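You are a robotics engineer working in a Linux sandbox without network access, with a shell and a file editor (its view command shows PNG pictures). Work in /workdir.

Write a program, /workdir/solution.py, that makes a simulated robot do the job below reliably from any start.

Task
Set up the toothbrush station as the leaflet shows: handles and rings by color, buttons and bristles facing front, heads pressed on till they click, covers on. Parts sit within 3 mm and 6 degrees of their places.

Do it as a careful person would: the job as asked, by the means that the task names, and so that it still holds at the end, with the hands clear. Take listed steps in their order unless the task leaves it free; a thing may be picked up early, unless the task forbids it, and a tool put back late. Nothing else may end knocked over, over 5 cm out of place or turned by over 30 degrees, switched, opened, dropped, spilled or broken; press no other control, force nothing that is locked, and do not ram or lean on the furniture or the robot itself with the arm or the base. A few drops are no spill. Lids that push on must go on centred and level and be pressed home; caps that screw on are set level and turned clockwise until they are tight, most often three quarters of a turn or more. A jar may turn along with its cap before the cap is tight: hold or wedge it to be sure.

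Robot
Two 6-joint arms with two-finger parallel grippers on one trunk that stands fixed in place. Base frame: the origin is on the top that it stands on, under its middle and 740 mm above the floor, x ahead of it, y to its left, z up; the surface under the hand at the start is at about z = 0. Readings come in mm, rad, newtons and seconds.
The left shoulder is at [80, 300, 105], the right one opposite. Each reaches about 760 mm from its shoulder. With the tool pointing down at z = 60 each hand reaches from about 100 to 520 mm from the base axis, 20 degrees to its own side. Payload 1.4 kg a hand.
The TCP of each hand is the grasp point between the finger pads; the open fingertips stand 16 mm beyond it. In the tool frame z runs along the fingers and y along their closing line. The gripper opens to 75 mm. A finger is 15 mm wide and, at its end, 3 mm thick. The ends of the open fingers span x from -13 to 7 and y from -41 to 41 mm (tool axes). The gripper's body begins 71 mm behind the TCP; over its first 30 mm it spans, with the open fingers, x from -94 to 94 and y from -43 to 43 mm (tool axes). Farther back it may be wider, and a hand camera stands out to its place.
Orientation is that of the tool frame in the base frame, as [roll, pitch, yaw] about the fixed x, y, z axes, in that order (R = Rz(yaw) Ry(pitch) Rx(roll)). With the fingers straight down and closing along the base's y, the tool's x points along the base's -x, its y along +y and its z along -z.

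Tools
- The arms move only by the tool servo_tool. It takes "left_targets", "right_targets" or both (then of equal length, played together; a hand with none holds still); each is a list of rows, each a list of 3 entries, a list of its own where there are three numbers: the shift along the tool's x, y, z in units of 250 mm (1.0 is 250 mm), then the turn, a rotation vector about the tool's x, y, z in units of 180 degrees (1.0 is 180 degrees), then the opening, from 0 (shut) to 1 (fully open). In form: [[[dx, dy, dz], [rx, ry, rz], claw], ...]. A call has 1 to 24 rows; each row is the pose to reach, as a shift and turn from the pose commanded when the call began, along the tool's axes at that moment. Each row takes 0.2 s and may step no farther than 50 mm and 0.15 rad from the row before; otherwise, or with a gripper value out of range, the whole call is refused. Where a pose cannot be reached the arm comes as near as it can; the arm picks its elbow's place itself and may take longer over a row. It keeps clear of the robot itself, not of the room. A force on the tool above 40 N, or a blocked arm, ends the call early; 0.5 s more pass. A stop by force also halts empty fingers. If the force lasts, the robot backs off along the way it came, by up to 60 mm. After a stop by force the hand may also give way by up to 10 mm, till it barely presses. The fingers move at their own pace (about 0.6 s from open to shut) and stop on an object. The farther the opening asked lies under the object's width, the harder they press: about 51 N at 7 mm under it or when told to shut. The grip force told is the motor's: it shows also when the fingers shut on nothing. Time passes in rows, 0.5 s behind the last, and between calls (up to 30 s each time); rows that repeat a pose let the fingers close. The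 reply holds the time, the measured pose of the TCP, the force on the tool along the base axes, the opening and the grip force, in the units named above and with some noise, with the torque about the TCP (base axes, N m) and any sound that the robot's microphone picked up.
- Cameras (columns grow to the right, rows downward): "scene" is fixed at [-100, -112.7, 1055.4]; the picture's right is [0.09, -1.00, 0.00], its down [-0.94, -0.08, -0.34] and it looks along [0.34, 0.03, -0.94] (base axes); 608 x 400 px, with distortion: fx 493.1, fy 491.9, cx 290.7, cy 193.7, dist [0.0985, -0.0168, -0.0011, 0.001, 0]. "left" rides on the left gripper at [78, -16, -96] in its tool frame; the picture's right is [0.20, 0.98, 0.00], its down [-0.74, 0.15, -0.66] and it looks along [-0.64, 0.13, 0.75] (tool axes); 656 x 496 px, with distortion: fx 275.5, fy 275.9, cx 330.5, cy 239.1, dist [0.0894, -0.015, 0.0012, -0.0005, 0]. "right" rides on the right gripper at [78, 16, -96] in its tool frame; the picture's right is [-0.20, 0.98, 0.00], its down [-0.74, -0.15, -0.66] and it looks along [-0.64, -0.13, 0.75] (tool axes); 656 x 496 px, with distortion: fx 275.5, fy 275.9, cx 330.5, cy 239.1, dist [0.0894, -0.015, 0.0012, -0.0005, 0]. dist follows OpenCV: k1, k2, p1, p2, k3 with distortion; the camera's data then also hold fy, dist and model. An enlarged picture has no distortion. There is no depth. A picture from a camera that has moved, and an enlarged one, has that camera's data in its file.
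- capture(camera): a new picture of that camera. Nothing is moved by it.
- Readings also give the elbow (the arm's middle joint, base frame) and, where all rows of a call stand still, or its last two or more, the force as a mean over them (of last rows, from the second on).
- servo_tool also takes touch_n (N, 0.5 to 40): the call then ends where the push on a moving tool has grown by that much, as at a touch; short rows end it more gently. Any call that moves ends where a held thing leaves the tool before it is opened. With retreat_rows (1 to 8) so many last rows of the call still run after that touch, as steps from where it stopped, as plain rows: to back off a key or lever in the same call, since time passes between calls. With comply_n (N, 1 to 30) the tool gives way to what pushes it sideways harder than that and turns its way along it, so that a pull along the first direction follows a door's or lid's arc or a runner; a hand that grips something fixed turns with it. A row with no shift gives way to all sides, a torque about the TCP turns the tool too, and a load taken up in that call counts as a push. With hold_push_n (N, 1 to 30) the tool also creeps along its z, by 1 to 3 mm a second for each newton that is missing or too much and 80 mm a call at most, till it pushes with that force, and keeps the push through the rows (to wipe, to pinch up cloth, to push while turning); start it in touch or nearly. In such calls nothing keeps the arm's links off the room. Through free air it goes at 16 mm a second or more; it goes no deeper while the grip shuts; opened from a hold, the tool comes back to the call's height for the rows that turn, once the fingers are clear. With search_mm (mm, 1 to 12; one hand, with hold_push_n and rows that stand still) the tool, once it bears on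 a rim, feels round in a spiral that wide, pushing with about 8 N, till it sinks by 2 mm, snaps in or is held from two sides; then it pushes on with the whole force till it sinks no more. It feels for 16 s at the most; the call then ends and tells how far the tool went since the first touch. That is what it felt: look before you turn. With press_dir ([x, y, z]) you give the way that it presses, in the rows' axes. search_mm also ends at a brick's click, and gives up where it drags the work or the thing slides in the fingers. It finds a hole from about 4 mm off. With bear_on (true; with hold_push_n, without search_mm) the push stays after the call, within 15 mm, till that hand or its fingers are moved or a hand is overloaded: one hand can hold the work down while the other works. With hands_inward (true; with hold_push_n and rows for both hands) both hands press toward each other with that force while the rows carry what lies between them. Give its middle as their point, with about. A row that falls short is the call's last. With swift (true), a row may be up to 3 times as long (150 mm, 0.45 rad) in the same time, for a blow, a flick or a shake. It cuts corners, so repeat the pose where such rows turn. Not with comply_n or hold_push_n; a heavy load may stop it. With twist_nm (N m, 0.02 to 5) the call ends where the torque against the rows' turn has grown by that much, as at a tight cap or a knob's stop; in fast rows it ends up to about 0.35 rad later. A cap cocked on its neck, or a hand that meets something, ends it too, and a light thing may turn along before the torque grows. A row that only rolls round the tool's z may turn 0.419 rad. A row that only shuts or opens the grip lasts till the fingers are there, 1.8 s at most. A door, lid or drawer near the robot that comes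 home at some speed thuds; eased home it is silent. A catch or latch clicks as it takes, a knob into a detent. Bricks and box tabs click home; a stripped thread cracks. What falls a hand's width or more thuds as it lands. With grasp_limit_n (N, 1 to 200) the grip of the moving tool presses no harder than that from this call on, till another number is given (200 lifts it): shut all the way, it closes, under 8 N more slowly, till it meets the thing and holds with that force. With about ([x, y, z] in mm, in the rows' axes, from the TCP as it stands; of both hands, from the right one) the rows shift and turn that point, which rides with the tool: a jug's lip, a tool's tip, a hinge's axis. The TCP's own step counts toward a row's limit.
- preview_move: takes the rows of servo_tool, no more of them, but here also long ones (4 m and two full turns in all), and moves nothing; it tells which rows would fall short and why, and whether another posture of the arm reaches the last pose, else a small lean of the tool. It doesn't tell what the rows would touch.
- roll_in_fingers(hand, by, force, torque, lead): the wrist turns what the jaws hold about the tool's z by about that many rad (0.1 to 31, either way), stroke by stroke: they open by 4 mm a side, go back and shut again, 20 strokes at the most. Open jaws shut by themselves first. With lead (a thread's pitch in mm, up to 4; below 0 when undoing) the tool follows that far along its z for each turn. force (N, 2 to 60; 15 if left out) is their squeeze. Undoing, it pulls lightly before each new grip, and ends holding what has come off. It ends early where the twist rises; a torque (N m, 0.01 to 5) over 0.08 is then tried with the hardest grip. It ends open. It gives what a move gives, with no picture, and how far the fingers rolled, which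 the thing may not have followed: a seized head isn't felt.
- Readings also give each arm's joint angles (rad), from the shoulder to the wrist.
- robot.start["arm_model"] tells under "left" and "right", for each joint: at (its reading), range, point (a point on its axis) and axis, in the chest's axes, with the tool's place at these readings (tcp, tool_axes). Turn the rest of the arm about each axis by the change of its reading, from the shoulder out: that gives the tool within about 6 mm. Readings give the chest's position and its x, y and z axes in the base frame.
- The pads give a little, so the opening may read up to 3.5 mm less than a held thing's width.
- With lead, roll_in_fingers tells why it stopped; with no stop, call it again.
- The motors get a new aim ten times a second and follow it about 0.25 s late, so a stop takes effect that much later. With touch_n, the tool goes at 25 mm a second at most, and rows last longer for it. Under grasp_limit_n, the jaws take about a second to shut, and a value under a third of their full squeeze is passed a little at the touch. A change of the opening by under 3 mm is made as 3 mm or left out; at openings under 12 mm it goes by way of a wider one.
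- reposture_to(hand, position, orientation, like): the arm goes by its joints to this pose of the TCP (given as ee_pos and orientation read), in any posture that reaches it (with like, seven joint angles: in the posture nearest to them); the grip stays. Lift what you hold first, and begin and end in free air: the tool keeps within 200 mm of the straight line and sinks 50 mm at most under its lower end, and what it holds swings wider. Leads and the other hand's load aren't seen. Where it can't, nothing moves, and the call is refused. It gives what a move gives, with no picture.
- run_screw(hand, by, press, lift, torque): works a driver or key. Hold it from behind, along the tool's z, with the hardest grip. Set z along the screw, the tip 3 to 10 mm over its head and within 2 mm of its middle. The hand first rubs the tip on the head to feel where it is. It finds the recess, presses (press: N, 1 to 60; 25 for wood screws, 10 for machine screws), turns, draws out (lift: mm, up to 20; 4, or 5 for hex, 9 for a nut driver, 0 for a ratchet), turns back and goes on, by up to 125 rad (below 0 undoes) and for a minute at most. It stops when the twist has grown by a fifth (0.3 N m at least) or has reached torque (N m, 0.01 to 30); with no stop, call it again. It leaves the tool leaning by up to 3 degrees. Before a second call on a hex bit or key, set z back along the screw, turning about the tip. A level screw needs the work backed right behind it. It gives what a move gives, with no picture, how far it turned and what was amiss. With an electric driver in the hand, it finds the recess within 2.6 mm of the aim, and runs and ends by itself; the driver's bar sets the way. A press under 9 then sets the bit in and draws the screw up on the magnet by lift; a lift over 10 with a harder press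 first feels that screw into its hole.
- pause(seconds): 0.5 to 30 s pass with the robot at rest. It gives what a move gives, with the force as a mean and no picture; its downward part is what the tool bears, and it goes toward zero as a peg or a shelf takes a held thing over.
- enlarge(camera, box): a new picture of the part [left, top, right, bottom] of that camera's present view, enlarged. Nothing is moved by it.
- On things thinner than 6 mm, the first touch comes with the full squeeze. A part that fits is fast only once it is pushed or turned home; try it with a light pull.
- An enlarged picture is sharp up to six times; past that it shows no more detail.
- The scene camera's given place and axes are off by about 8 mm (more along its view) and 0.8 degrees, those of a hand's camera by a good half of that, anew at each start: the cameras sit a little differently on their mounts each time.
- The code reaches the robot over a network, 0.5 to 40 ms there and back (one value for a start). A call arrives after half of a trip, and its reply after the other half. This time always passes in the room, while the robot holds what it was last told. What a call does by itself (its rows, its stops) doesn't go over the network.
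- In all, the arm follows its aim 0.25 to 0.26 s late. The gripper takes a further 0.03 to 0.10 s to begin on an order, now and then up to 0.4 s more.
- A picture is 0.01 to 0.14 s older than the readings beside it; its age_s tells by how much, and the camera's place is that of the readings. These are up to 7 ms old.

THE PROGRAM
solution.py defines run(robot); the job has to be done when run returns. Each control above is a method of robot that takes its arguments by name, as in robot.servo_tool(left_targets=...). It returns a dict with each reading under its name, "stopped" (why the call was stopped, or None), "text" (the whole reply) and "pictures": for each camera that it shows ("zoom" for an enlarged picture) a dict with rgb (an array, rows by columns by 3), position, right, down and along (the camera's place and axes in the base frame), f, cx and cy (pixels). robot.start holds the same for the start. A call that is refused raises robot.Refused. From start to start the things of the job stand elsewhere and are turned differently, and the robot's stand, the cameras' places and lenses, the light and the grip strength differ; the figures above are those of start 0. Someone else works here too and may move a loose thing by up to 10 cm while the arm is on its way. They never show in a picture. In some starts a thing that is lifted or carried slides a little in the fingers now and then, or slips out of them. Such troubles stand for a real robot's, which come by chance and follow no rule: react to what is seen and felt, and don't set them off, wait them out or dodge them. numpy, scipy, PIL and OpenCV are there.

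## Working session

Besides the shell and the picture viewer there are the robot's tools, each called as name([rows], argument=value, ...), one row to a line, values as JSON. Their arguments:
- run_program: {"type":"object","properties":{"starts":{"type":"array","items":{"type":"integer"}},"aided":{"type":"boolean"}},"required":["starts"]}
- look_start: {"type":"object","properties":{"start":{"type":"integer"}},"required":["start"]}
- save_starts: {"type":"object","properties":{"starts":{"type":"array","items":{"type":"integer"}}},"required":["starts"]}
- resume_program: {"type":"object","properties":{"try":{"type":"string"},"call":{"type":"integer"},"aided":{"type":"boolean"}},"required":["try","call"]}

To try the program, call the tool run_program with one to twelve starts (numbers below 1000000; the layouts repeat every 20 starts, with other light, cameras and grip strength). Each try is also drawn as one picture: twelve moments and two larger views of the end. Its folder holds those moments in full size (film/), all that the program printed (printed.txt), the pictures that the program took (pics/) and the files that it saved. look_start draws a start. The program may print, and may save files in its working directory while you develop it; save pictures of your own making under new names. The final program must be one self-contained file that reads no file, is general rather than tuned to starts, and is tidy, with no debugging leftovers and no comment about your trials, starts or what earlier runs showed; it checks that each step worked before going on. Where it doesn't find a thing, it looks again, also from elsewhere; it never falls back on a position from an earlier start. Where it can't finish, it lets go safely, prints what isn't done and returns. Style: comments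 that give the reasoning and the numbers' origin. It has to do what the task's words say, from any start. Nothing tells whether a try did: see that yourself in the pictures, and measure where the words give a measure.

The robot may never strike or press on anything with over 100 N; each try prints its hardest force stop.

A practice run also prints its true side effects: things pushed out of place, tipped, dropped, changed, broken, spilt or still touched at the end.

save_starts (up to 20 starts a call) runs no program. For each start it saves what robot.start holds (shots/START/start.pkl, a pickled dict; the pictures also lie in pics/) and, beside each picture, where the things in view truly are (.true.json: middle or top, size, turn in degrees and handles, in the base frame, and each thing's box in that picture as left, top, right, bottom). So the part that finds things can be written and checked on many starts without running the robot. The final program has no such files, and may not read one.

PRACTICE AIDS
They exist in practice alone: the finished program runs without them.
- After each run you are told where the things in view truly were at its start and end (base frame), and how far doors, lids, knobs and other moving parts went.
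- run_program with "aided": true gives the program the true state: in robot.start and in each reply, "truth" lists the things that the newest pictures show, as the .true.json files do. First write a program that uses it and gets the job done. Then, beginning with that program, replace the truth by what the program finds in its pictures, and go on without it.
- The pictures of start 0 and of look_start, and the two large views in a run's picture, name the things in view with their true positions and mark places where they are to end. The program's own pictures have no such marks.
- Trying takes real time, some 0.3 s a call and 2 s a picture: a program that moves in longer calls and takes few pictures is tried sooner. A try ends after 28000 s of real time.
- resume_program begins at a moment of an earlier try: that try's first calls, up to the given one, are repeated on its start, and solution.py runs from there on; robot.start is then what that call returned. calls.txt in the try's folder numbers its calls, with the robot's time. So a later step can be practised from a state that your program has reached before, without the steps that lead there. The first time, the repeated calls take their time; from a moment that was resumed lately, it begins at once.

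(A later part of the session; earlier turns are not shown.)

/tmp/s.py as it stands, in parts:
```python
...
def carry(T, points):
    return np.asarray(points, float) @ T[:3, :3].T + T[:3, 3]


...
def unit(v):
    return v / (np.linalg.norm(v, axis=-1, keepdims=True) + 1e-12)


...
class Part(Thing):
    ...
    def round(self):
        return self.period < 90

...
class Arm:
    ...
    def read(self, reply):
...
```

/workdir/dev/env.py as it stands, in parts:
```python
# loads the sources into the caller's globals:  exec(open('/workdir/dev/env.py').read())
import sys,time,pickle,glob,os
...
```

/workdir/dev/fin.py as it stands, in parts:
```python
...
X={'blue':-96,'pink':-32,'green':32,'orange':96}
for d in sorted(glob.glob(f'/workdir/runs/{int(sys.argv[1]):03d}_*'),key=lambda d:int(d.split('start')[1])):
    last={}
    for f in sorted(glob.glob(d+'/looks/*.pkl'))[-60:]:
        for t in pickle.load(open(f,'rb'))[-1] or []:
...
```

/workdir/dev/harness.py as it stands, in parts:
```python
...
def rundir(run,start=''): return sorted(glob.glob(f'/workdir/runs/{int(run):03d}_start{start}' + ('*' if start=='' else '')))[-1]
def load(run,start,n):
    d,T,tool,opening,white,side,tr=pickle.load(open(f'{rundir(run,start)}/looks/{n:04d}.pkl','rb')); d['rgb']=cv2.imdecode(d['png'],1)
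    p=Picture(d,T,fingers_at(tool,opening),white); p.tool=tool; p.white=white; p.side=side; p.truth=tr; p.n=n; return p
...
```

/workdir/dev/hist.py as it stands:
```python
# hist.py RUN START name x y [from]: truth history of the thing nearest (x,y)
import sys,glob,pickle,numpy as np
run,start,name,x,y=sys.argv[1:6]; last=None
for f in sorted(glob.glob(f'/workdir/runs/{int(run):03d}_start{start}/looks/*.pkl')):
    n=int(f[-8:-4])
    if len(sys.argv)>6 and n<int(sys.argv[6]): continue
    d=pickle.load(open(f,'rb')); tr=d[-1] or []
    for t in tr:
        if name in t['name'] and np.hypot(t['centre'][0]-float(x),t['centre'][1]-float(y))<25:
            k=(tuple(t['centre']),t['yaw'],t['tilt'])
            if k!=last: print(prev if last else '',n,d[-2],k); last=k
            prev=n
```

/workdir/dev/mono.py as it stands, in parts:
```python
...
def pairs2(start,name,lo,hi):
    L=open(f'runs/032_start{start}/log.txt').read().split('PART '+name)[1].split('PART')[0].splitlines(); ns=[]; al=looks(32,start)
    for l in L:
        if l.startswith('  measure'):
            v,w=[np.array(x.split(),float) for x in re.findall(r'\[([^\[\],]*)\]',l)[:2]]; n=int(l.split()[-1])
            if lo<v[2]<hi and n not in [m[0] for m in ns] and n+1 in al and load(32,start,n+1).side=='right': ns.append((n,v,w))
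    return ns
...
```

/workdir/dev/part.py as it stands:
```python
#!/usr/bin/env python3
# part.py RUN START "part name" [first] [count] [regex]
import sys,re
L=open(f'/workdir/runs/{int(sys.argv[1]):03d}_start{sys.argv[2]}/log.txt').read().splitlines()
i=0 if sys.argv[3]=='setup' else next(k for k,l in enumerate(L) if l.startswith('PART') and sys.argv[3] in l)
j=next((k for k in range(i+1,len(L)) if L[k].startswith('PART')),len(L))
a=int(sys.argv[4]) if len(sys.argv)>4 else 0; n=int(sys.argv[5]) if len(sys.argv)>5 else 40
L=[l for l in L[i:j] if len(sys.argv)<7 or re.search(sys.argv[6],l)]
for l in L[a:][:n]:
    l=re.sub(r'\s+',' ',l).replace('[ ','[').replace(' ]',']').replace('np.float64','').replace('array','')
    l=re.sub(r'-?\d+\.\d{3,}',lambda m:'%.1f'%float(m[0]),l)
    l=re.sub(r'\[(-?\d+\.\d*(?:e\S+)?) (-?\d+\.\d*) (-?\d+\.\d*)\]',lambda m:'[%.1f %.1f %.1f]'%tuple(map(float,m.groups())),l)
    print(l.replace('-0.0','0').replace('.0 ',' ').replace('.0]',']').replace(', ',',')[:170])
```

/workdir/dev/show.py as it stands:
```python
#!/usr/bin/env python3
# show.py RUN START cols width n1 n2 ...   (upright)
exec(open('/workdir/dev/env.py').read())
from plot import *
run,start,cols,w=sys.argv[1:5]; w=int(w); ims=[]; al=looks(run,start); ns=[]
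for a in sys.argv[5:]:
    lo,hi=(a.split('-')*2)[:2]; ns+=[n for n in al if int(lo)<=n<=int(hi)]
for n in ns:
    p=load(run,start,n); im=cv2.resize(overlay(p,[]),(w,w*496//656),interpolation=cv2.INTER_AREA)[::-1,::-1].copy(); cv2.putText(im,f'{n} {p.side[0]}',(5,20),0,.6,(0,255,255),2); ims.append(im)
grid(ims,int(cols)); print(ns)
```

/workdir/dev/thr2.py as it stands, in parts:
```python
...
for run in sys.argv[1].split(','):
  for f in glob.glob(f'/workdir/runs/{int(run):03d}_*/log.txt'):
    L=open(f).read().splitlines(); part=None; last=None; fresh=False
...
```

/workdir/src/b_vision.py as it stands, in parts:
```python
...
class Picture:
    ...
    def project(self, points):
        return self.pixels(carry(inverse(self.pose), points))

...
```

View /workdir/v/a.png

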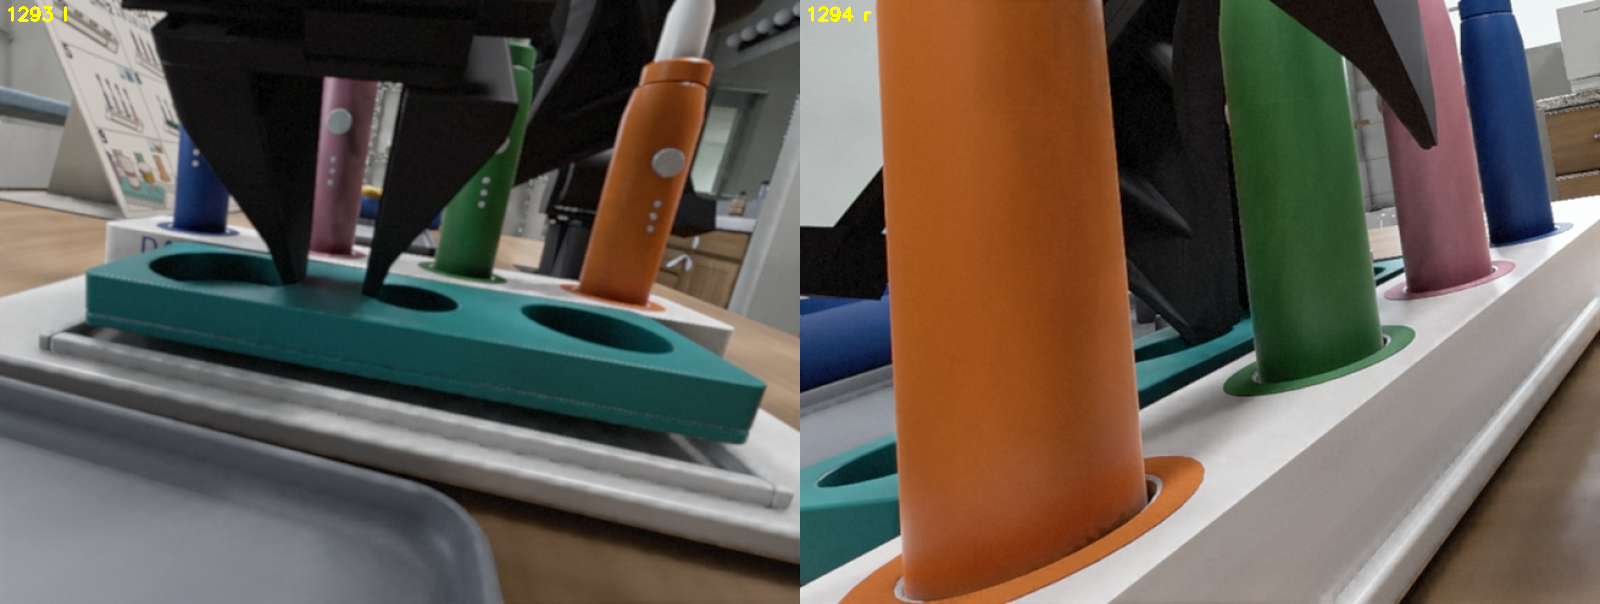

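```bash
cd /workdir; cat > dev/ins.py <<'E'
# ins.py name RUN.. : thread outcomes and the measure after the press
import sys,glob,re
name=sys.argv[1]
for run in sys.argv[2:]:
  for d in sorted(glob.glob(f'/workdir/runs/{int(run):03d}_*')):
    try: L=open(d+'/log.txt').read().split('\n')
    except: continue
    on=False; out=[]; pressed=False
    for l in L:
        if l.startswith('PART'): on=name in l
        if not on: continue
        l=re.sub(r'\s+',' ',l).replace('[ ','[')
        if l.startswith(' thread'):
            m=re.match(r' thread (\S+) (\S+) (\S+) \[(\S+) (\S+?) ?\]',l); out.append('%s,%s%s'%(m[2],m[3],'+' if float(m[5])<float(m[1])-3 else ''))
        if l.startswith(' press'): pressed=True
        if l.startswith(' measure') and pressed:
            m=re.match(r' measure \[(.*?)\] \[(.*?)\]',l); v=[round(float(x),1) for x in m[1].split()]; w=[round(float(x),1) for x in m[2].split()]
            out.append(f'=> {v} yaw {w[2]}'); pressed=False
    if out: print(d.split('/')[-1],' '.join(out))
E
python3 dev/ins.py "drip insert" 31 32 33 34 35 36 37
```

```text
032_start0 0.5,0 0.5,0+ => [-0.2, -0.1, 0.8] yaw 0.5
032_start14 0.5,0+ => [0.6, -0.3, 1.5] yaw 0.2
032_start15 0.5,0 0.5,0+ => [0.2, -0.0, 0.9] yaw 0.1
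032_start16 0.5,0 0.5,0 1.3,0+ => [0.5, -0.8, 0.1] yaw 0.1
032_start17 0.5,0+ => [-0.7, -1.4, -0.2] yaw 0.1
032_start18 0.5,0+ => [-0.9, -0.8, 1.1] yaw 0.1
032_start19 0.5,0+ => [-0.3, -0.2, 2.7] yaw -0.1 0.5,0+ => [-0.7, 0.1, 2.2] yaw -0.0 0.5,0 0.5,0 1.3,0 1.3,0 0.5,1.2+ => [-0.6, -0.0, 0.9] yaw 0.1
032_start5 0.5,0 0.5,0 1.3,0 0.5,1.2 0.5,1.2 0.5,-1.2 2.6,0 2.6,0 -1.2,0+ => [0.9, -0.1, 0.9] yaw 0.2
032_start6 0.5,0 1.3,0 1.3,0 0.5,1.2+ => [1.8, 0.9, 1.0] yaw -0.2
032_start9 0.5,0 0.5,0 1.3,0 1.3,0 0.5,1.2 0.5,1.2 0.5,-1.2 0.5,-1.2 2.6,0 -1.2,0 0.5,0 1.3,0+ => [0.2, 0.4, 0.5] yaw -0.0
033_start2 0,0+ => [-0.9, -0.3, -0.2] yaw -0.2
033_start23 0,0+ => [-1.1, -0.7, -0.1] yaw -0.1
033_start24 0,0+ => [-0.1, -0.9, -0.5] yaw 0.1
033_start27 0,0+ => [0.9, -1.2, -0.7] yaw -0.2
033_start29 0,0+ => [0.6, -1.2, -0.6] yaw 0.2
033_start32 0,0+ => [-0.1, -0.9, -0.6] yaw 0.1
033_start37 0,0+ => [-0.4, 0.1, -0.2] yaw 0.2
037_start46 0,0+ => [-0.8, -0.4, -0.2] yaw -0.1
037_start55 0,0+ => [0.8, -0.2, 1.3] yaw 0.2
037_start58 0,0+ => [-0.7, -0.5, -0.6] yaw 0.2
037_start59 0,0+ => [-0.7, -0.6, 0.6] yaw -0.0
037_start70 0,0 0,0 0.6,0 -0.6,0 0,0.7 0,-0.7 1.5,0 -1.3,0 0,0+ => [-0.0, 0.0, -0.3] yaw -0.2
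037_start74 0,0 0,0 0.6,0 -0.6,0 0,0.7 0,-0.7 1.5,0 -1.3,0 0,0 0,0 0.6,0 -0.6,0 0,0.7 0,-0.7 1.5,0 -1.3,0 0,0 0,0 => [1.4, -2.2, 1.6] yaw 0.4 0,0+ => [-0.5, -1.2, -1.0] yaw 0.0
037_start76 0,0+ => [-0.4, -0.0, -0.3] yaw -0.0
037_start88 0,0+ => [-0.4, -0.2, -0.3] yaw 0.2
037_start91 0,0 0,0 0.6,0 -0.6,0 0,0.7 0,-0.7 1.5,0+ => [0.9, -1.2, -1.0] yaw 0.0
037_start93 0,0+ => [-0.5, -0.5, -0.3] yaw 0.1
```

```bash
cd /workdir; python3 dev/ins.py "tumbler" 35 36 37;  python3 dev/ins.py "toothpaste" 35 36 37; python3 dev/ins.py "floss" 35 36 37
```

```text
037_start46 0,0+ => [-0.3, -0.7, 0.1] yaw 0.0
037_start55 0,0+ => [0.8, -0.7, 0.7] yaw -0.3
037_start58 0,0 0,0+ => [0.9, -1.0, 7.6] yaw 0.2 0,0+ => [0.8, -1.1, 0.7] yaw -0.1
037_start59 0,0+ => [0.6, -2.4, 0.8] yaw 0.2 0,0+ => [1.0, -2.3, 0.3] yaw 0.4 0,0+ => [0.9, -2.1, 0.4] yaw 0.3
037_start70 0,0+ => [-0.9, 0.6, 7.5] yaw 0.6 0,0 0,0+ => [-0.5, 0.6, 7.3] yaw -0.1 0,0+ => [-0.6, 0.5, 7.5] yaw 0.1 0,0+ => [-0.1, 0.1, 3.2] yaw 0.3 0,0+ => [-0.8, 0.3, 7.5] yaw 0.3 0,0+ => [0.8, -0.2, 0.5] yaw -0.4 0,0+ => [-0.8, 0.7, 7.5] yaw 0.2 0,0+ => [0.6, -1.1, 0.7] yaw 0.3
037_start74 0,0+ => [-1.0, 0.6, 6.5] yaw 0.4 0,0+ => [0.8, -0.1, -0.9] yaw -0.3
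037_start76 0,0+ => [1.1, -1.9, 0.1] yaw 0.0
037_start88 0,0+ => [-0.3, -0.8, 1.1] yaw 0.7
037_start91 0,0+ => [0.5, -1.8, 0.2] yaw -0.3
037_start93 0,0+ => [1.2, -1.2, 0.1] yaw -0.1
037_start46 0,0+ => [0.7, 0.1, -0.6] yaw 0.3
037_start55 0,0+ => [0.9, -0.7, -0.6] yaw -0.2
037_start58 0,0 0,0+ => [1.0, -0.4, -0.6] yaw -0.2
037_start59 0,0+ => [0.6, -0.7, -0.5] yaw 0.2
037_start70 0,0+ => [1.0, -1.1, 0.1] yaw -0.2
037_start74 0,0+ => [0.8, -0.8, -0.8] yaw 0.7
037_start76 0,0+ => [0.2, -0.9, -0.0] yaw -0.3
037_start88 0,0+ => [0.1, 0.1, -0.5] yaw -0.1
037_start91 0,0+ => [0.7, -0.8, -0.6] yaw 0.7
037_start93 0,0+ => [0.5, -1.0, -0.7] yaw 0.0
037_start46 0,0+ => [-1.0, -0.8, 0.1] yaw -0.2
037_start55 0,0+ => [0.3, -1.3, 3.6] yaw 0.6 0,0+ => [0.3, -1.3, 0.7] yaw 0.3
037_start58 0,0+ => [-0.3, -0.8, -0.1] yaw 0.2
037_start59 0,0+ => [-1.0, -0.5, -0.0] yaw -0.0
037_start70 0,0+ => [0.1, -0.7, -0.1] yaw -0.2
037_start74 0,0+ => [-0.6, -0.0, -0.2] yaw 0.0
037_start76 0,0+ => [-0.2, -0.9, -0.0] yaw 0.3
037_start88 0,0+ => [-0.5, -0.6, -0.1] yaw 0.0
037_start91 0,0+ => [-1.0, -0.2, -0.2] yaw -0.0
037_start93 0,0+ => [-0.6, -0.1, 0.1] yaw 0.4
```

```bash
cd /workdir; cat > dev/yawh.py <<'E'
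# yawh.py RUN [START..]: changes of the seated handles' yaw against the station, with the part being worked on
import sys,glob,pickle,re,numpy as np
wrap=lambda a:(a+180)%360-180
for d in sorted(glob.glob(f'/workdir/runs/{int(sys.argv[1]):03d}_*')):
    if sys.argv[2:] and d.split('start')[1] not in sys.argv[2:]: continue
    marks=[]; cur='setup'
    for l in open(d+'/log.txt'):
        if l.startswith('PART'): cur=l[5:].strip()
        m=re.match(r'CHECKPOINT \S+ call (\d+)',l)
        if m: marks.append((int(m[1]),cur))
    last={}; S=None; out={}
    for f in sorted(glob.glob(d+'/looks/*.pkl')):
        n=int(f[-8:-4]); tr=pickle.load(open(f,'rb'))[-1] or []
        for t in tr:
            if 'station' in t['name']: S=t
        for t in tr:
            if 'handle' in t['name'] and S and abs(t['centre'][2]-82)<2 and np.hypot(t['centre'][0]-S['centre'][0],t['centre'][1]-S['centre'][1])<110:
                y=wrap(t['yaw']-S['yaw']); k=t['name'].split()[0]
                if k not in last or abs(y-last[k])>=2:
                    out.setdefault(k,[]).append('%+d@%d(%s)'%(y,n,next((c for m,c in marks if m>=n),'').replace(' of the','').replace(' brush',''))); last[k]=y
    print(d.split('/')[-1])
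    for k,v in out.items():
        if len(v)>1: print('   ',k,*v)
E
python3 dev/yawh.py 37
```

```text
037_start46
    blue +0@140(blue handle) -2@472(head blue)
037_start55
    pink +0@160(pink handle) +2@545(head pink)
037_start58
037_start59
037_start70
037_start74
    blue -1@202(blue handle) +5@753(head blue)
037_start76
    blue +0@124(blue handle) -2@265(blue ring)
037_start82
037_start85
037_start88
    green +0@217(green handle) -2@842(cover green)
037_start91
    blue +0@143(blue handle) +5@677(head blue) +3@864(cover blue)
037_start93
```

```bash
cd /workdir; python3 dev/part.py 37 74 "head of the blue" 0 400 | cut -c1-200 | head -70;
```

```text
PART head of the blue brush
 round 5 of 5 [1.2 -1.1 3.5] [0.2 -0.1 0.4] [([1.42,0.3 ,0.01])] 0.6 600
 scan head of the blue brush [345.64 148.25] 0.88 (([342.76,150.26,2.79]),-92) 601
 round 6 of 6 [0.1 -0.2 0.2] [0.1 0 0.1] [([0.21,-0.38,0.03])] 0.3 602
 plan 3.38 ((90.0),(34.0)) ((-89.5),(34.1))
 round 4 of 4 [0.5 -3.2 2.4] [0.1 0.1 0.1] [] 0.7 605
 gone ['head of the pink brush'] 605
 examine head of the blue brush [342.4 150.2 2.7] -92.8 0.9 moved [-1 0.3 -0.2] [-0.3 0.7 -1] 0.93 False 606
 examine head of the blue brush [341.2 149.7 2.9] -90.2 1.2 moved [-1.1 -0.5 0.2] [-0.2 0.3 2.6] 0.86 False 609
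 gripped 10.8 [-0.5 -0.1 0.7] ((0),(34.0)) 29.4
 examine head of the blue brush [342 149 47.6] -89.8 0.9 moved [-1 0.2 0.5] [0 -0.4 0.4] 0.86 False 613
 post ((2.0),([248.41,-158.79,231.49]),((45.3),(44.0)))
 round 6 of 7 [-4.5 -0.5 1.3] [-0.3 0.4 0.6] [] 0.9 615
 watch [-0.4 -0.5 -0.1] 0.98 616
 round 6 of 6 [-2.5 -2.2 -1.5] [0.2 0.3 0.1] [] 0 619
 examine head of the blue brush [310.6 -67.3 170.8] -179.3 1 moved [-0.2 -0.8 -0.6] [0.5 0.8 -0.1] 0.85 False 620
 measure [1.4 1.6 39] [-0.6 -0.9 0.1] moved [-0.2 0 0.2] [-0.6 0.4 0.5] [1.5 0.7 0.5] [0 0 0] [[0.88,0.76],[0.84,0.95]] 621
 measure [0 0.6 20.4] [0.1 -0.1 0.2] moved [-0.1 0 -0.3] [0.1 0.1 -0.8] [0.9 0.4 0.7] [0 0 0] [[0.94,0.84],[0.82,0.94]] 627
 measure [-0.2 0.6 20.5] [-0.1 0.2 0] moved [0.1 -0.1 -0.2] [0.1 -0.2 -0.1] [0.5 0.5 0.4] [0 0 0] [[0.91,0.85],[0.8,0.95]] 632
 measure [0 0.5 21.8] [0.1 0.4 0] moved [0.1 0 -0.1] [-0.1 -0.1 -0.3] [0.6 0.4 0.3] [0 0 0] [[0.92,0.92],[0.83,0.95]] 637
 thread 18.2 0 0 [1.4 17.] [-2.2 2.7 -2.1]
 measure [1.3 -1.1 17.7] [-0.5 0.1 0.1] moved [0.2 -0.1 -0.4] [0 -0.2 0.4] [0.2 0.2 0.2] [0 0 0] [[0.79,0.84],[0.82,0.94]] 640
 measure [1 -0.9 17.1] [-0.6 -0.3 0.1] moved [0.1 0 -0.1] [-0.4 -0.1 -0.6] [0 0 0.5] [0 0 0] [[0.8,0.82],[0.82,0.93]] 645
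 measure [0.9 -0.4 20.9] [-0.1 0.2 0.1] moved [0.1 0 -0.1] [-0.2 0.1 -0.2] [0 0 0.2] [0 0 0] [[0.92,0.88],[0.83,0.94]] 648
 measure [0.4 -0.4 21.1] [0 0.5 -0.3] moved [0 0 -0.1] [-0.1 0 -0.3] [0.2 0.1 0.4] [0 0 0] [[0.95,0.91],[0.83,0.93]] 653
 measure [0.3 -0.3 21.2] [-0.1 0.7 -0.6] moved [0.1 0 -0.1] [-0.1 0 0] [0.2 0.1 0.4] [0 0 0] [[0.96,0.91],[0.82,0.93]] 658
 measure [0.2 -0.2 21.4] [-0.1 0.8 -0.7] moved [0.1 0 -0.1] [0 -0.1 0] [0.2 0.1 0.4] [0 0 0] [[0.96,0.91],[0.79,0.93]] 663
 thread 18.2 0 0 [0.3 15.9] [1.5 -1.8 0.8]
 measure [0.2 0.2 16.4] [-0.5 0.1 -0.5] moved [0.1 0 -0.1] [0.1 -0.2 0.4] [0 0 0.2] [0 0 0] [[0.84,0.96],[0.82,0.94]] 666
 measure [0.7 -0.4 22.9] [0.2 0.8 -0.6] moved [0 0 -0.1] [-0.1 0 -0.1] [0.2 0.1 0.3] [0 0 0] [[0.97,0.96],[0.79,0.92]] 671
 thread 18.2 0.6 0 [0.9 17.3] [-1.7 2.8 -1]
 measure [1.7 -1.6 17.6] [0.3 0.7 -0.5] moved [0.1 0 -0.1] [-0.2 0 0.3] [0 0 0] [0 0 0] [[0.84,0.97],[0.84,0.93]] 674
 measure [-1.3 1.7 20.4] [0.3 0.7 -0.1] moved [0 0 0] [0.1 0.1 -0.3] [0.4 0.1 0.3] [0 0 0] [[0.95,0.99],[0.79,0.95]] 679
 measure [-0.6 0.9 20.2] [0.1 0.7 0] moved [0 0 0] [0.1 -0.1 -0.1] [0.1 0.2 0.3] [0 0 0] [[0.94,0.99],[0.8,0.94]] 684
 measure [-0.8 1.1 19.3] [0 0.6 0.1] moved [0 0 0] [0.1 -0.1 0] [0.1 0.1 0.2] [0 0 0] [[0.95,0.97],[0.81,0.95]] 689
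 measure [0.3 -0.7 14.8] [-1.3 -0.7 0] moved [0 0.1 0] [0.2 0 -0.2] [0.2 -0.2 0.2] [0 0 0] [[0.81,0.97],[0.61,0.83]] 694
 measure [1.9 -2.1 23.4] [0.2 0.9 -0.1] moved [0 -0.1 -0.1] [-0.2 0.4 0.1] [0.1 0.3 0.4] [0 0 0] [[0.93,0.97],[0.6,0.76]] 699
 thread 18.2 -0.6 0 [1.1 17.4] [-0.8 0.3 0.1]
 measure [1.5 -1.6 17.7] [0.9 1.3 -0.1] moved [0.1 0 -0.1] [-0.3 0.1 0.2] [-0.2 0.1 0] [0 0 0] [[0.85,0.93],[0.61,0.78]] 702
 measure [-0.3 1.8 18.3] [-1 -0.8 0.3] moved [0 0 0.1] [0.3 -0.5 -0.3] [0.3 -0.2 0.2] [0 0 0] [[0.95,0.97],[0.76,0.93]] 707
 measure [1.3 -0.7 20.4] [-0.9 -0.5 0.1] moved [0 0 -0.1] [-0.1 0 -0.1] [0 0 0.2] [0 0 0] [[0.94,0.97],[0.77,0.93]] 712
 measure [0.7 0.5 22.6] [-0.7 -0.3 0.1] moved [0 -0.2 0] [-0.1 -0.1 0] [0.1 0.1 0.1] [0 0 0] [[0.96,0.96],[0.75,0.91]] 717
 thread 18.2 0 0.7 [1.1 13.8] [0.1 1 -1.2]
 press 8 [1.2 -1.1 9.5] [2.2 -0.7 8.6] 10.8 False
 press 8 [2.5 -2.5 4.4] [2 -3.2 8.6] 10.8 False
 press 8 [1.2 -1.1 3.4] [3.1 -2.6 11.5] 10.8 False
 press 14 [1.4 -1.7 0.7] [2.5 -1.5 16.2] 10.8 False
 press 19 [3 -4.6 -4.5] [1.1 -0.6 17.2] 10.8 True
 measure [0.1 -0.3 -0.1] [0.3 -1.7 -0.5] moved [0.1 0.6 0.6] [0.2 -0.3 0.7] [0.3 0 0.6] [0 0 -0.1] [[0.85,0.95],[0.86,0.95]] 726
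 askew -1.0
 measure [0 -0.2 0.2] [0.8 -0.5 -5.2] moved [0.6 -0.7 0.1] [0.1 0.2 0.1] [0.9 0.6 -0.2] [0 0 0] [[0.88,0.89],[0.91,0.95]] 731
 TROUBLE the head of the blue brush doesn't sit right 732
 post ((2.0),([239.09,-152.71,231.27]),((40.0),(44.0)))
 round 6 of 6 [-4.1 -0.3 0.7] [-0.3 0.2 0.5] [] 1.8 735
 watch [-1.8 -0.1 -0.1] 0.99 736
 round 7 of 7 [-3.1 -2.5 -2.1] [0 0.4 -0.1] [] 0.9 738
 examine head of the blue brush [311.6 -68.1 130.7] 173.9 1.1 moved [0.6 -3.1 -1.8] [-0.3 -0.2 -1.1] 0.86 False 739
 examine head of the blue brush [311.2 -69.4 131.1] 174.9 0.9 moved [-0.3 -1.3 0.5] [0.3 0.2 1] 0.89 False 742
 gripped 9.4 [0.2 0.4 0] ((-95.2),(34.3)) 29.4
 press 8 [-0.3 2.4 -2.2] [2.6 -2.1 10.2] 9.4 False
 press 14 [0.4 1.1 -3.9] [1.7 -1.2 13.8] 9.4 False
 press 19 [0.8 0 -4.8] [0.6 -1.4 16.7] 9.4 False
 press 24 [2.1 -1.5 -7.7] [1.6 -2.4 22] 9.4 False
 press 29 [2.6 -2.1 -11.7] [1.9 -3.5 26.9] 9.4 False
 press 34 [2.4 -2.4 -13.4] [2.3 -3.7 30.5] 9.4 False
 measure [-0.2 -0.7 -0.2] [-0.9 -0.9 -0.8] moved [2.2 0.7 -1.7] [-0.1 0 1.2] [-0.9 -0.2 -2] [0 0 0] [[0.85,0.9],[0.88,0.97]] 753
 askew -1.2
 measure [0 -0.2 0.1] [0.4 -0.6 -1.3] moved [-0.3 -1.5 -0.4] [-0.2 0 0.4] [1.5 1.3 -0.9] [0 0 0] [[0.89,0.91],[0.85,0.98]] 758
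DONE head of the blue brush None
 TRUTH [('station',222,-24,18,-177,0),('handle',320,-56,82,-172,0),('ring',319,-57,129,-127,0)]
```

```bash
cd /workdir; python3 dev/part.py 37 91 "head of the blue" 0 400 | cut -c1-200 | head -50; python3 dev/hist.py 37 74 "head" 320 -55 690 | head -30
```

```text
PART head of the blue brush
 round 7 of 7 [4 -3.1 4] [-0.4 0.3 0.4] [([1.56,-1.84,0.09])] 0.7 590
 scan head of the blue brush [304.94 139.41] 0.86 (([302.01,143.18,3.89]),-92) 591
 round 8 of 8 [0.6 -1 -0.9] [-0.1 0 -0.1] [([0.26,-1. ,0.03])] 0.5 592
 plan 3.38 ((90.0),(34.0)) ((-88.0),(33.9))
 round 2 of 4 [0 -3.9 4.7] [-0.3 0 0.5] [] 1.3 595
 examine head of the blue brush [297.6 143.2 6] -93.1 1.4 moved [-4.1 -0.1 2.2] [0.5 1.3 -1.4] 0.88 False 596
 examine head of the blue brush [296.5 141.8 6.5] -90.1 1.7 moved [-1.1 -1.4 0.5] [0 0.3 3] 0.84 True 601
 gripped 10.9 [-0.6 0.4 0.9] ((0.2),(34.0)) 29.4
 examine head of the blue brush [296 142 50.3] -90.3 1.1 moved [-1 0.5 0.5] [0.1 -0.3 0] 0.87 False 605
 post ((2.0),([249.79,-163.64,235.51]),((47.3),(44.0)))
 round 6 of 7 [-4.9 -2 1.9] [0 0 0.4] [] 1.4 607
 watch [0.9 0.5 -0.5] 0.97 608
 round 4 of 4 [-2.2 -1.7 2.1] [0.1 0.3 -0.1] [] 0 610
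 examine head of the blue brush [312.4 -67.2 174.7] -178.2 1.4 moved [-0.2 -0.9 -0.6] [0.8 0.8 0] 0.85 True 611
 measure [2 2.8 41.5] [-0.7 -1.5 0] moved [-0.1 0.1 0] [-0.6 -0.9 -0.1] [0.6 0.8 1.1] [0 0 0] [[0.85,0.85],[0.87,0.95]] 612
 measure [-0.3 -0.8 22.7] [-0.1 -0.1 -0.2] moved [0 -0.1 -0.1] [0.9 0.5 -0.6] [0.7 0 1.1] [-0.1 0 0] [[1.0,0.9],[0.86,0.91]] 618
 measure [0.1 -0.7 22] [-0.1 -0.2 -0.4] moved [0.1 -0.1 -0.2] [0 0.2 0] [0.6 0.1 0.8] [0 0 0] [[1.0,0.9],[0.88,0.9]] 623
 measure [1 -1.1 19] [-0.5 -0.9 -0.3] moved [0 -0.2 0] [0.1 0.1 -0.4] [0.4 0.2 0.7] [0 0 0] [[0.97,0.94],[0.88,0.92]] 628
 measure [1.5 -1 18] [-0.5 -1.1 -0.3] moved [-0.1 -0.2 0] [0 0.1 -0.3] [0.2 0.1 0.8] [0 0 0] [[0.94,0.98],[0.88,0.93]] 633
 measure [1.2 -0.8 19.1] [-0.4 -0.9 -0.5] moved [0 0 0] [-0.1 0.2 0] [0.3 0 0.7] [0 0 0] [[0.96,0.94],[0.9,0.93]] 638
 thread 18.2 0 0 [2.8 13.] [0.9 -0.9 0]
 press 8 [-0.6 0.1 10.2] [-0.4 0.8 6] 10.9 False
 press 8 [0.8 -2.2 5.9] [2 -1.4 6.9] 10.9 False
 press 8 [-0.1 -1.1 3.9] [3.3 -1.6 11.2] 10.9 False
 press 14 [0.4 -2.4 1.8] [2 -1.8 15.8] 10.9 False
 press 19 [2.5 -5.5 -5.5] [1.5 -1.2 19.8] 10.9 True
 measure [0.1 -0.5 -0.1] [0.8 -1.9 -1] moved [0.4 0.7 -0.1] [-0.2 -0.9 0] [0.4 0.1 1.1] [0 0 0] [[0.85,0.87],[0.9,0.79]] 647
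 askew 1.0
 measure [-0.3 -0.6 0.4] [2.3 -1 -6.2] moved [0.1 -1 0.3] [0.2 -0.4 0.3] [1.6 1.2 -0.1] [0 0 0] [[0.81,0.9],[0.85,0.96]] 652
 TROUBLE the head of the blue brush doesn't sit right 653
 post ((2.0),([238.13,-157.7 ,235.32]),((41.5),(44.0)))
 round 6 of 6 [-3.8 -0.5 0.6] [-0.3 0.1 0.1] [] 0.8 656
 watch [-1.1 0.7 0.1] 0.93 657
 round 4 of 4 [-3.1 -4.2 0.1] [0 0.4 0] [] 1.2 659
 examine head of the blue brush [314 -69.8 131.4] 175.3 1.6 moved [1 -4.5 -1.7] [0 -0.3 -1.1] 0.9 False 660
 examine head of the blue brush [313.1 -70.7 131.8] 176.1 1.3 moved [-0.9 -0.8 0.4] [0.3 0.1 0.7] 0.87 False 665
 gripped 9.8 [1.1 -0.8 -1.2] ((-93.9),(34.1)) 29.4
 press 8 [0 2.3 -2.4] [3.7 -2.6 9.4] 9.8 False
 press 14 [1 1.4 -3.3] [3.4 -2.5 15.5] 9.8 False
 press 19 [2 -0.3 -4.5] [1.3 -1.4 18.1] 9.8 False
 press 24 [3.2 -2 -7] [2 -0.9 22.8] 9.8 False
 press 29 [3.7 -2.5 -11.8] [3 -2.5 26.9] 9.8 False
 press 34 [3.8 -3.1 -12.5] [0.7 -1.3 29.5] 9.8 False
 measure [0 -1 0] [-0.3 -0.6 -0.6] moved [1.8 0.2 -1.2] [0.7 0.4 1.6] [-1.3 -0.5 -2.3] [0 0 0] [[0.87,0.96],[0.89,0.91]] 677
 askew 1.7
 measure [-0.1 -1.3 -0.2] [0.3 -0.6 -2.1] moved [0.1 0 0] [0.5 0.2 -0.3] [0.1 -0.5 -0.2] [0 0 0] [[0.87,0.96],[0.91,0.9]] 680
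 askew 0.2
 measure [-0.1 -1.2 -0.1] [1.4 -0.3 -3.1] moved [-0.1 -0.3 -0.3] [-0.2 -0.9 0.1] [0.8 0.7 -0.8] [0 0 0] [[0.91,0.89],[0.86,0.87]] 685
DONE head of the blue brush None
```

```bash
cd /workdir; python3 - <<'E'
import pickle,glob
for s,ns in ((74,(717,726,731,732,739,742,753,758,759)),(91,(638,647,652,660,665,677,680,685))):
  for n in ns:
    try: tr=pickle.load(open(f'runs/037_start{s}/looks/{n:04d}.pkl','rb'))[-1]
    except Exception as e: continue
    print(s,n,[(t['name'],t['centre'],t['yaw'],t['tilt']) for t in tr if abs(t['centre'][0]-320)<25 and abs(t['centre'][1]+55)<25])
E
python3 dev/show.py 37 74 4 400 726 727 731 732 739 742 758 759
```

```text
74 717 [('blue brush handle', [320.0, -57.0, 82.0], -178.0, 0), ('blue name ring', [320.0, -56.0, 129.0], -139.0, 0)]
74 726 [('blue brush handle', [319.0, -56.0, 82.0], -177.0, 0), ('blue name ring', [318.0, -56.0, 129.0], -132.0, 0)]
74 731 [('blue brush handle', [319.0, -57.0, 82.0], -177.0, 0), ('blue name ring', [319.0, -57.0, 129.0], -132.0, 0)]
74 732 [('blue brush handle', [319.0, -57.0, 82.0], -177.0, 0), ('blue name ring', [319.0, -57.0, 129.0], -132.0, 0)]
74 739 [('blue brush handle', [319.0, -57.0, 82.0], -177.0, 0), ('blue name ring', [319.0, -57.0, 129.0], -132.0, 0)]
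74 742 [('blue brush handle', [319.0, -57.0, 82.0], -177.0, 0), ('blue name ring', [319.0, -57.0, 129.0], -132.0, 0)]
74 753 [('blue brush handle', [320.0, -56.0, 82.0], -172.0, 1), ('blue name ring', [319.0, -55.0, 129.0], -127.0, 1)]
74 758 [('blue brush handle', [320.0, -56.0, 82.0], -172.0, 0), ('blue name ring', [319.0, -57.0, 129.0], -127.0, 0)]
74 759 [('blue brush handle', [320.0, -56.0, 82.0], -172.0, 0), ('blue name ring', [319.0, -57.0, 129.0], -127.0, 0)]
91 638 [('blue brush handle', [315.0, -48.0, 82.0], -175.0, 0), ('blue name ring', [315.0, -48.0, 129.0], -63.0, 0)]
91 647 [('blue brush handle', [315.0, -48.0, 82.0], -175.0, 0), ('blue name ring', [315.0, -48.0, 129.0], -63.0, 0)]
91 652 [('blue brush handle', [315.0, -49.0, 82.0], -175.0, 0), ('blue name ring', [314.0, -49.0, 129.0], -64.0, 0)]
91 660 [('blue brush handle', [315.0, -49.0, 82.0], -175.0, 0), ('blue name ring', [314.0, -49.0, 129.0], -64.0, 0)]
91 665 [('blue brush handle', [315.0, -49.0, 82.0], -175.0, 0), ('blue name ring', [314.0, -49.0, 129.0], -64.0, 0)]
91 677 [('blue brush handle', [315.0, -49.0, 82.0], -171.0, 0), ('blue name ring', [315.0, -49.0, 129.0], -59.0, 0)]
91 680 [('blue brush handle', [315.0, -49.0, 82.0], -172.0, 0), ('blue name ring', [315.0, -49.0, 129.0], -60.0, 0)]
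91 685 [('blue brush handle', [315.0, -49.0, 82.0], -172.0, 0), ('blue name ring', [314.0, -49.0, 129.0], -60.0, 0)]
[726, 727, 731, 732, 739, 742, 758, 759]
```

View /workdir/v/a.png

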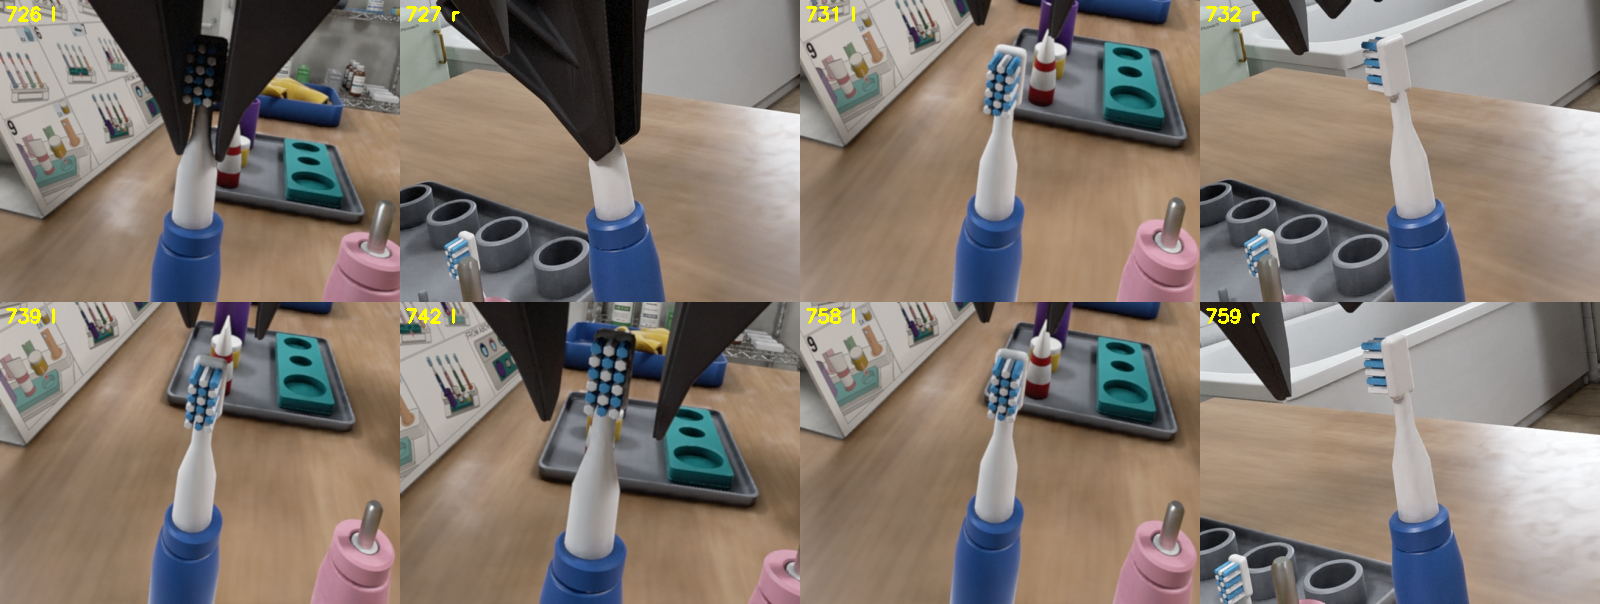

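```bash
cd /workdir; cat > dev/hy.py <<'E'
# hy.py RUN.. : per head: snap force, yaw held before the press, after it, after release
import sys,glob,re
for run in sys.argv[1:]:
  for d in sorted(glob.glob(f'/workdir/runs/{int(run):03d}_*')):
    try: L=open(d+'/log.txt').read().split('\n')
    except: continue
    on=False; out=[]
    for l in L:
        if l.startswith('PART'):
            on=l.startswith('PART head'); st=0; last=None
            if on: out.append('| '+l.split()[4][:2])
        if not on: continue
        l=re.sub(r'\s+',' ',l).replace('[ ','[')
        if l.startswith(' measure'):
            m=re.match(r' measure \[(.*?)\] \[(.*?)\]',l); last=float(m[2].split()[2])
        if l.startswith(' press'):
            if st==0: out.append('%+.1f'%last); st=1
            if 'True' in l: out.append('%sN'%l.split()[1])
        if l.startswith(' askew') and st==1: out.append('%+.1f'%last); st=2
        if (l.startswith('DONE') or l.startswith(' TROUBLE')) and st==2: out.append('->%+.1f'%last); st=3
    if out: print(d.split('/')[-1],' '.join(out))
E
python3 dev/hy.py 33 37
```

```text
033_start11 | bl -0.5 24N -0.2 ->+1.4 | pi -0.1 24N +0.1 ->-2.0 | gr -0.4 19N +0.1 ->-1.8 | or +0.5 19N +0.5 ->+0.5
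033_start2 | bl -0.3 19N -0.1 ->-1.1 | pi +1.2 19N -0.1 ->-0.8 | gr +0.8 19N +0.3 ->-1.4 | or +0.1 19N +0.1 ->-0.5
033_start23 | bl -0.8 19N -0.8 ->-2.8 | pi +0.4 19N +0.7 ->-0.6 | gr +0.8 24N +0.7 ->-0.7 | or +0.8 19N +1.1 ->-0.2
033_start24 | bl -0.7 14N -0.6 ->-0.8 | pi -0.3 19N +0.1 ->-0.1 | gr +0.8 19N +1.1 ->-1.6 | or -0.2 19N +0.1 ->-0.8
033_start27 | bl +1.2 24N -0.3 ->-1.7 | pi +0.5 19N +0.7 ->-1.1 | gr -0.5 24N -0.4 ->-0.8 | or -0.2 24N -0.1 ->-1.0
033_start29 | bl -0.8 19N -0.2 ->-0.9 | pi -0.3 19N +0.2 ->-0.2 | gr -0.2 24N +0.8 ->-1.5 | or -0.3 19N +0.5 ->-0.9
033_start32 | bl -0.0 19N -0.0 ->-1.0 | pi -0.5 19N -0.5 ->-1.7 | gr -0.3 14N -0.1 ->-1.6 | or +0.2 24N +0.2 ->-0.1
033_start37 | bl +0.2 24N +0.5 ->-0.3 | pi -0.5 19N -0.1 ->-0.1 | gr +0.1 24N +0.3 ->-0.7 | or +0.1 19N -0.1 ->-0.4
037_start46 | bl -0.2 24N +0.1 ->+0.3 | pi -0.6 24N +0.1 ->+1.2 | gr +0.5 19N +0.2 ->-0.2 | or -0.8 19N -0.5 ->-1.2
037_start55 | bl +0.1 24N -0.2 ->-1.2 | pi -0.8 19N +0.1 ->-0.4 | gr +0.3 24N -0.3 ->-1.3 | or +0.3 19N +0.0 ->-1.0
037_start58 | bl +0.9 19N +0.3 ->-1.8 | pi +0.4 19N +0.5 ->+0.1 | gr -0.3 19N -0.1 ->-1.1 | or -0.2 24N +0.1 ->+0.1
037_start59 | bl -0.1 24N -0.4 ->-3.2 | pi +0.5 19N +0.6 ->+0.1 | gr +0.1 19N +0.2 ->-0.6 | or -0.1 19N -0.2 ->-0.4
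037_start70 | bl -0.2 19N +0.2 ->-1.5 | pi +0.4 24N +0.7 ->-0.1 | gr +0.5 24N +0.9 ->-1.0 | or +0.6 24N +0.7 ->-0.8
037_start74 | bl +0.1 19N -0.5 ->-5.2 | pi +0.6 24N +1.1 ->+0.5 | gr -0.5 24N -0.5 ->-2.1 | or +0.8 19N +1.1 ->-2.9
037_start76 | bl +0.7 19N +0.5 ->+0.1 | pi +0.7 19N +0.9 ->-0.4 | gr -0.4 24N +0.2 ->-0.3 | or +0.9 19N +0.6 ->-1.0
037_start88 | bl +0.6 19N +0.6 ->+0.3 | pi -0.1 19N -0.1 ->-0.8 | gr +0.1 19N +0.1 ->-0.2 | or -0.2 19N -0.4 ->-0.9
037_start91 | bl -0.5 19N -1.0 ->-6.2 | pi -0.5 19N -0.4 ->-0.9 | gr -0.0 24N -0.2 ->-1.3 | or +0.8 24N +0.8 ->-0.5
037_start93 | bl +0.5 19N +0.4 ->-0.6 | pi -0.3 24N -0.0 ->-0.2 | gr +0.2 24N +0.5 ->-0.9 | or +0.3 24N +0.0 ->-1.4
```

```bash
cd /workdir; python3 dev/show.py 37 74 4 480 606 609 613 620 627 717 726 753
```

```text
[606, 609, 613, 620, 627, 717, 726, 753]
```

View /workdir/v/a.png

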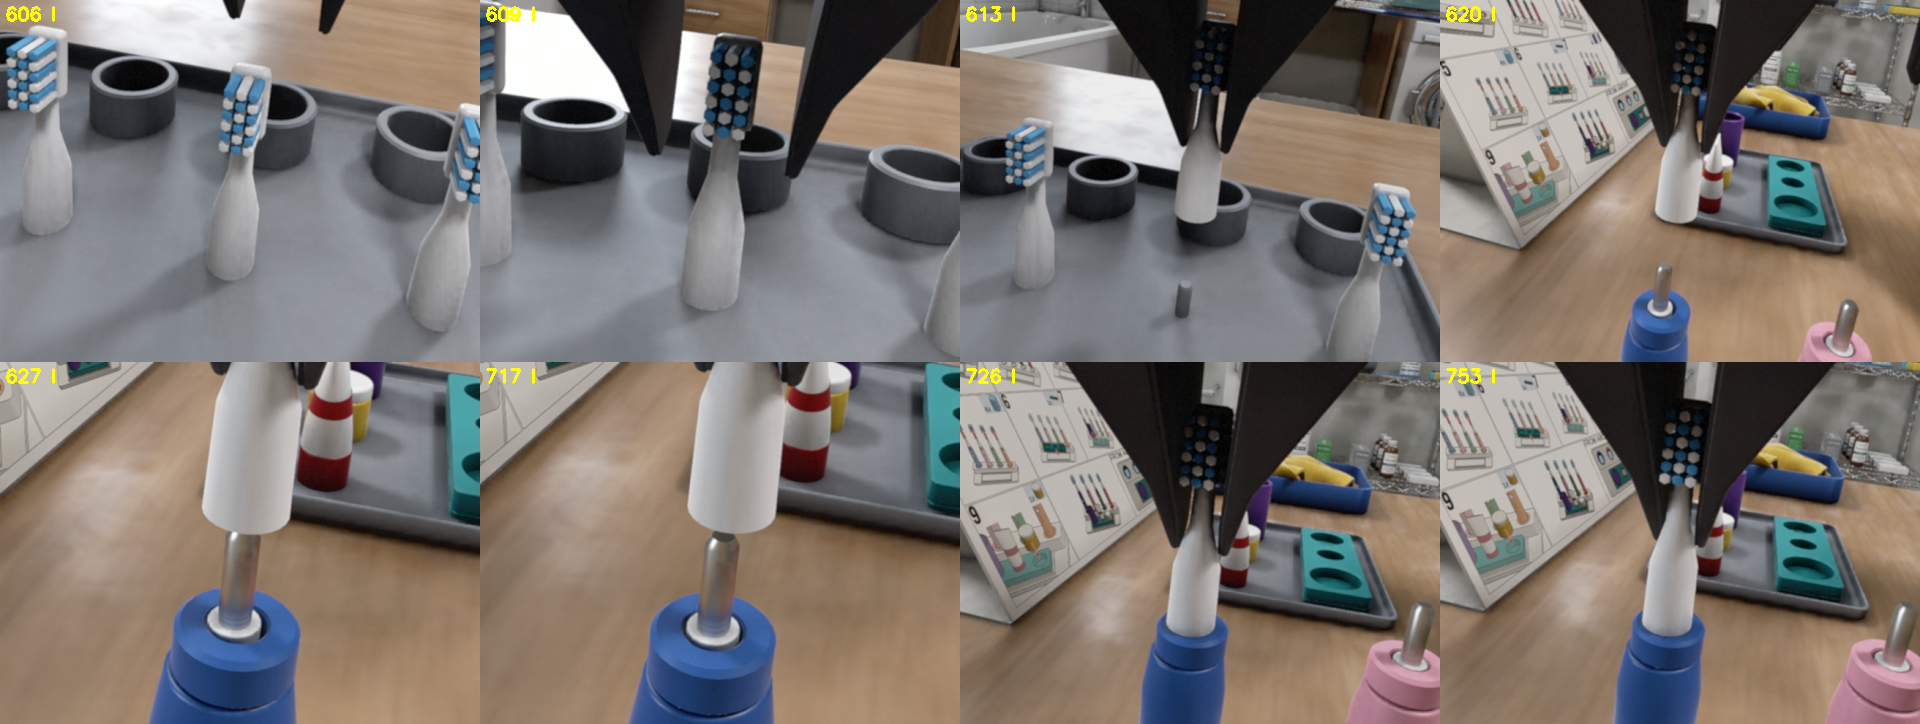

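```bash
cd /workdir; cat > /tmp/c.py <<'E'
exec(open('/workdir/dev/env.py').read())
rows=[]
for s,ns in ((74,(613,620,621,726,753)),(91,(605,611,612,647,677))):
    ims=[]
    for n in ns:
        p=load(37,s,n); d=pickle.load(open(f'{rundir(37,s)}/looks/{n:04d}.pkl','rb'))[0]; rgb=cv2.imdecode(d['png'],1)
        # same virtual view: plane through the tool, facing the camera
        T=p.tool; eye=p.eye; c=carry(T,[-8,0,-12]); z=unit(c-eye); x=unit(np.cross(z,T[:3,2])); y=np.cross(z,x)
        u,v=np.meshgrid(np.linspace(-16,16,320),np.linspace(-24,28,520))
        pts=c+u.reshape(-1,1)*x-v.reshape(-1,1)*y*np.sign(y[2])
        px=p.project(pts).astype(np.float32).reshape(520,320,2)
        im=cv2.remap(rgb,px[...,0],px[...,1],cv2.INTER_CUBIC); im=(255*(im/255.)**0.45).astype(np.uint8)[:,::-1,::-1].copy()
        cv2.line(im,(160,0),(160,520),(0,0,255),1); cv2.putText(im,str(n),(5,20),0,.6,(0,255,255),2); ims.append(im)
    rows.append(np.hstack(ims))
cv2.imwrite('/workdir/v/a.png',np.vstack(rows))
E
python3 /tmp/c.py
```

```text
(no output)
```

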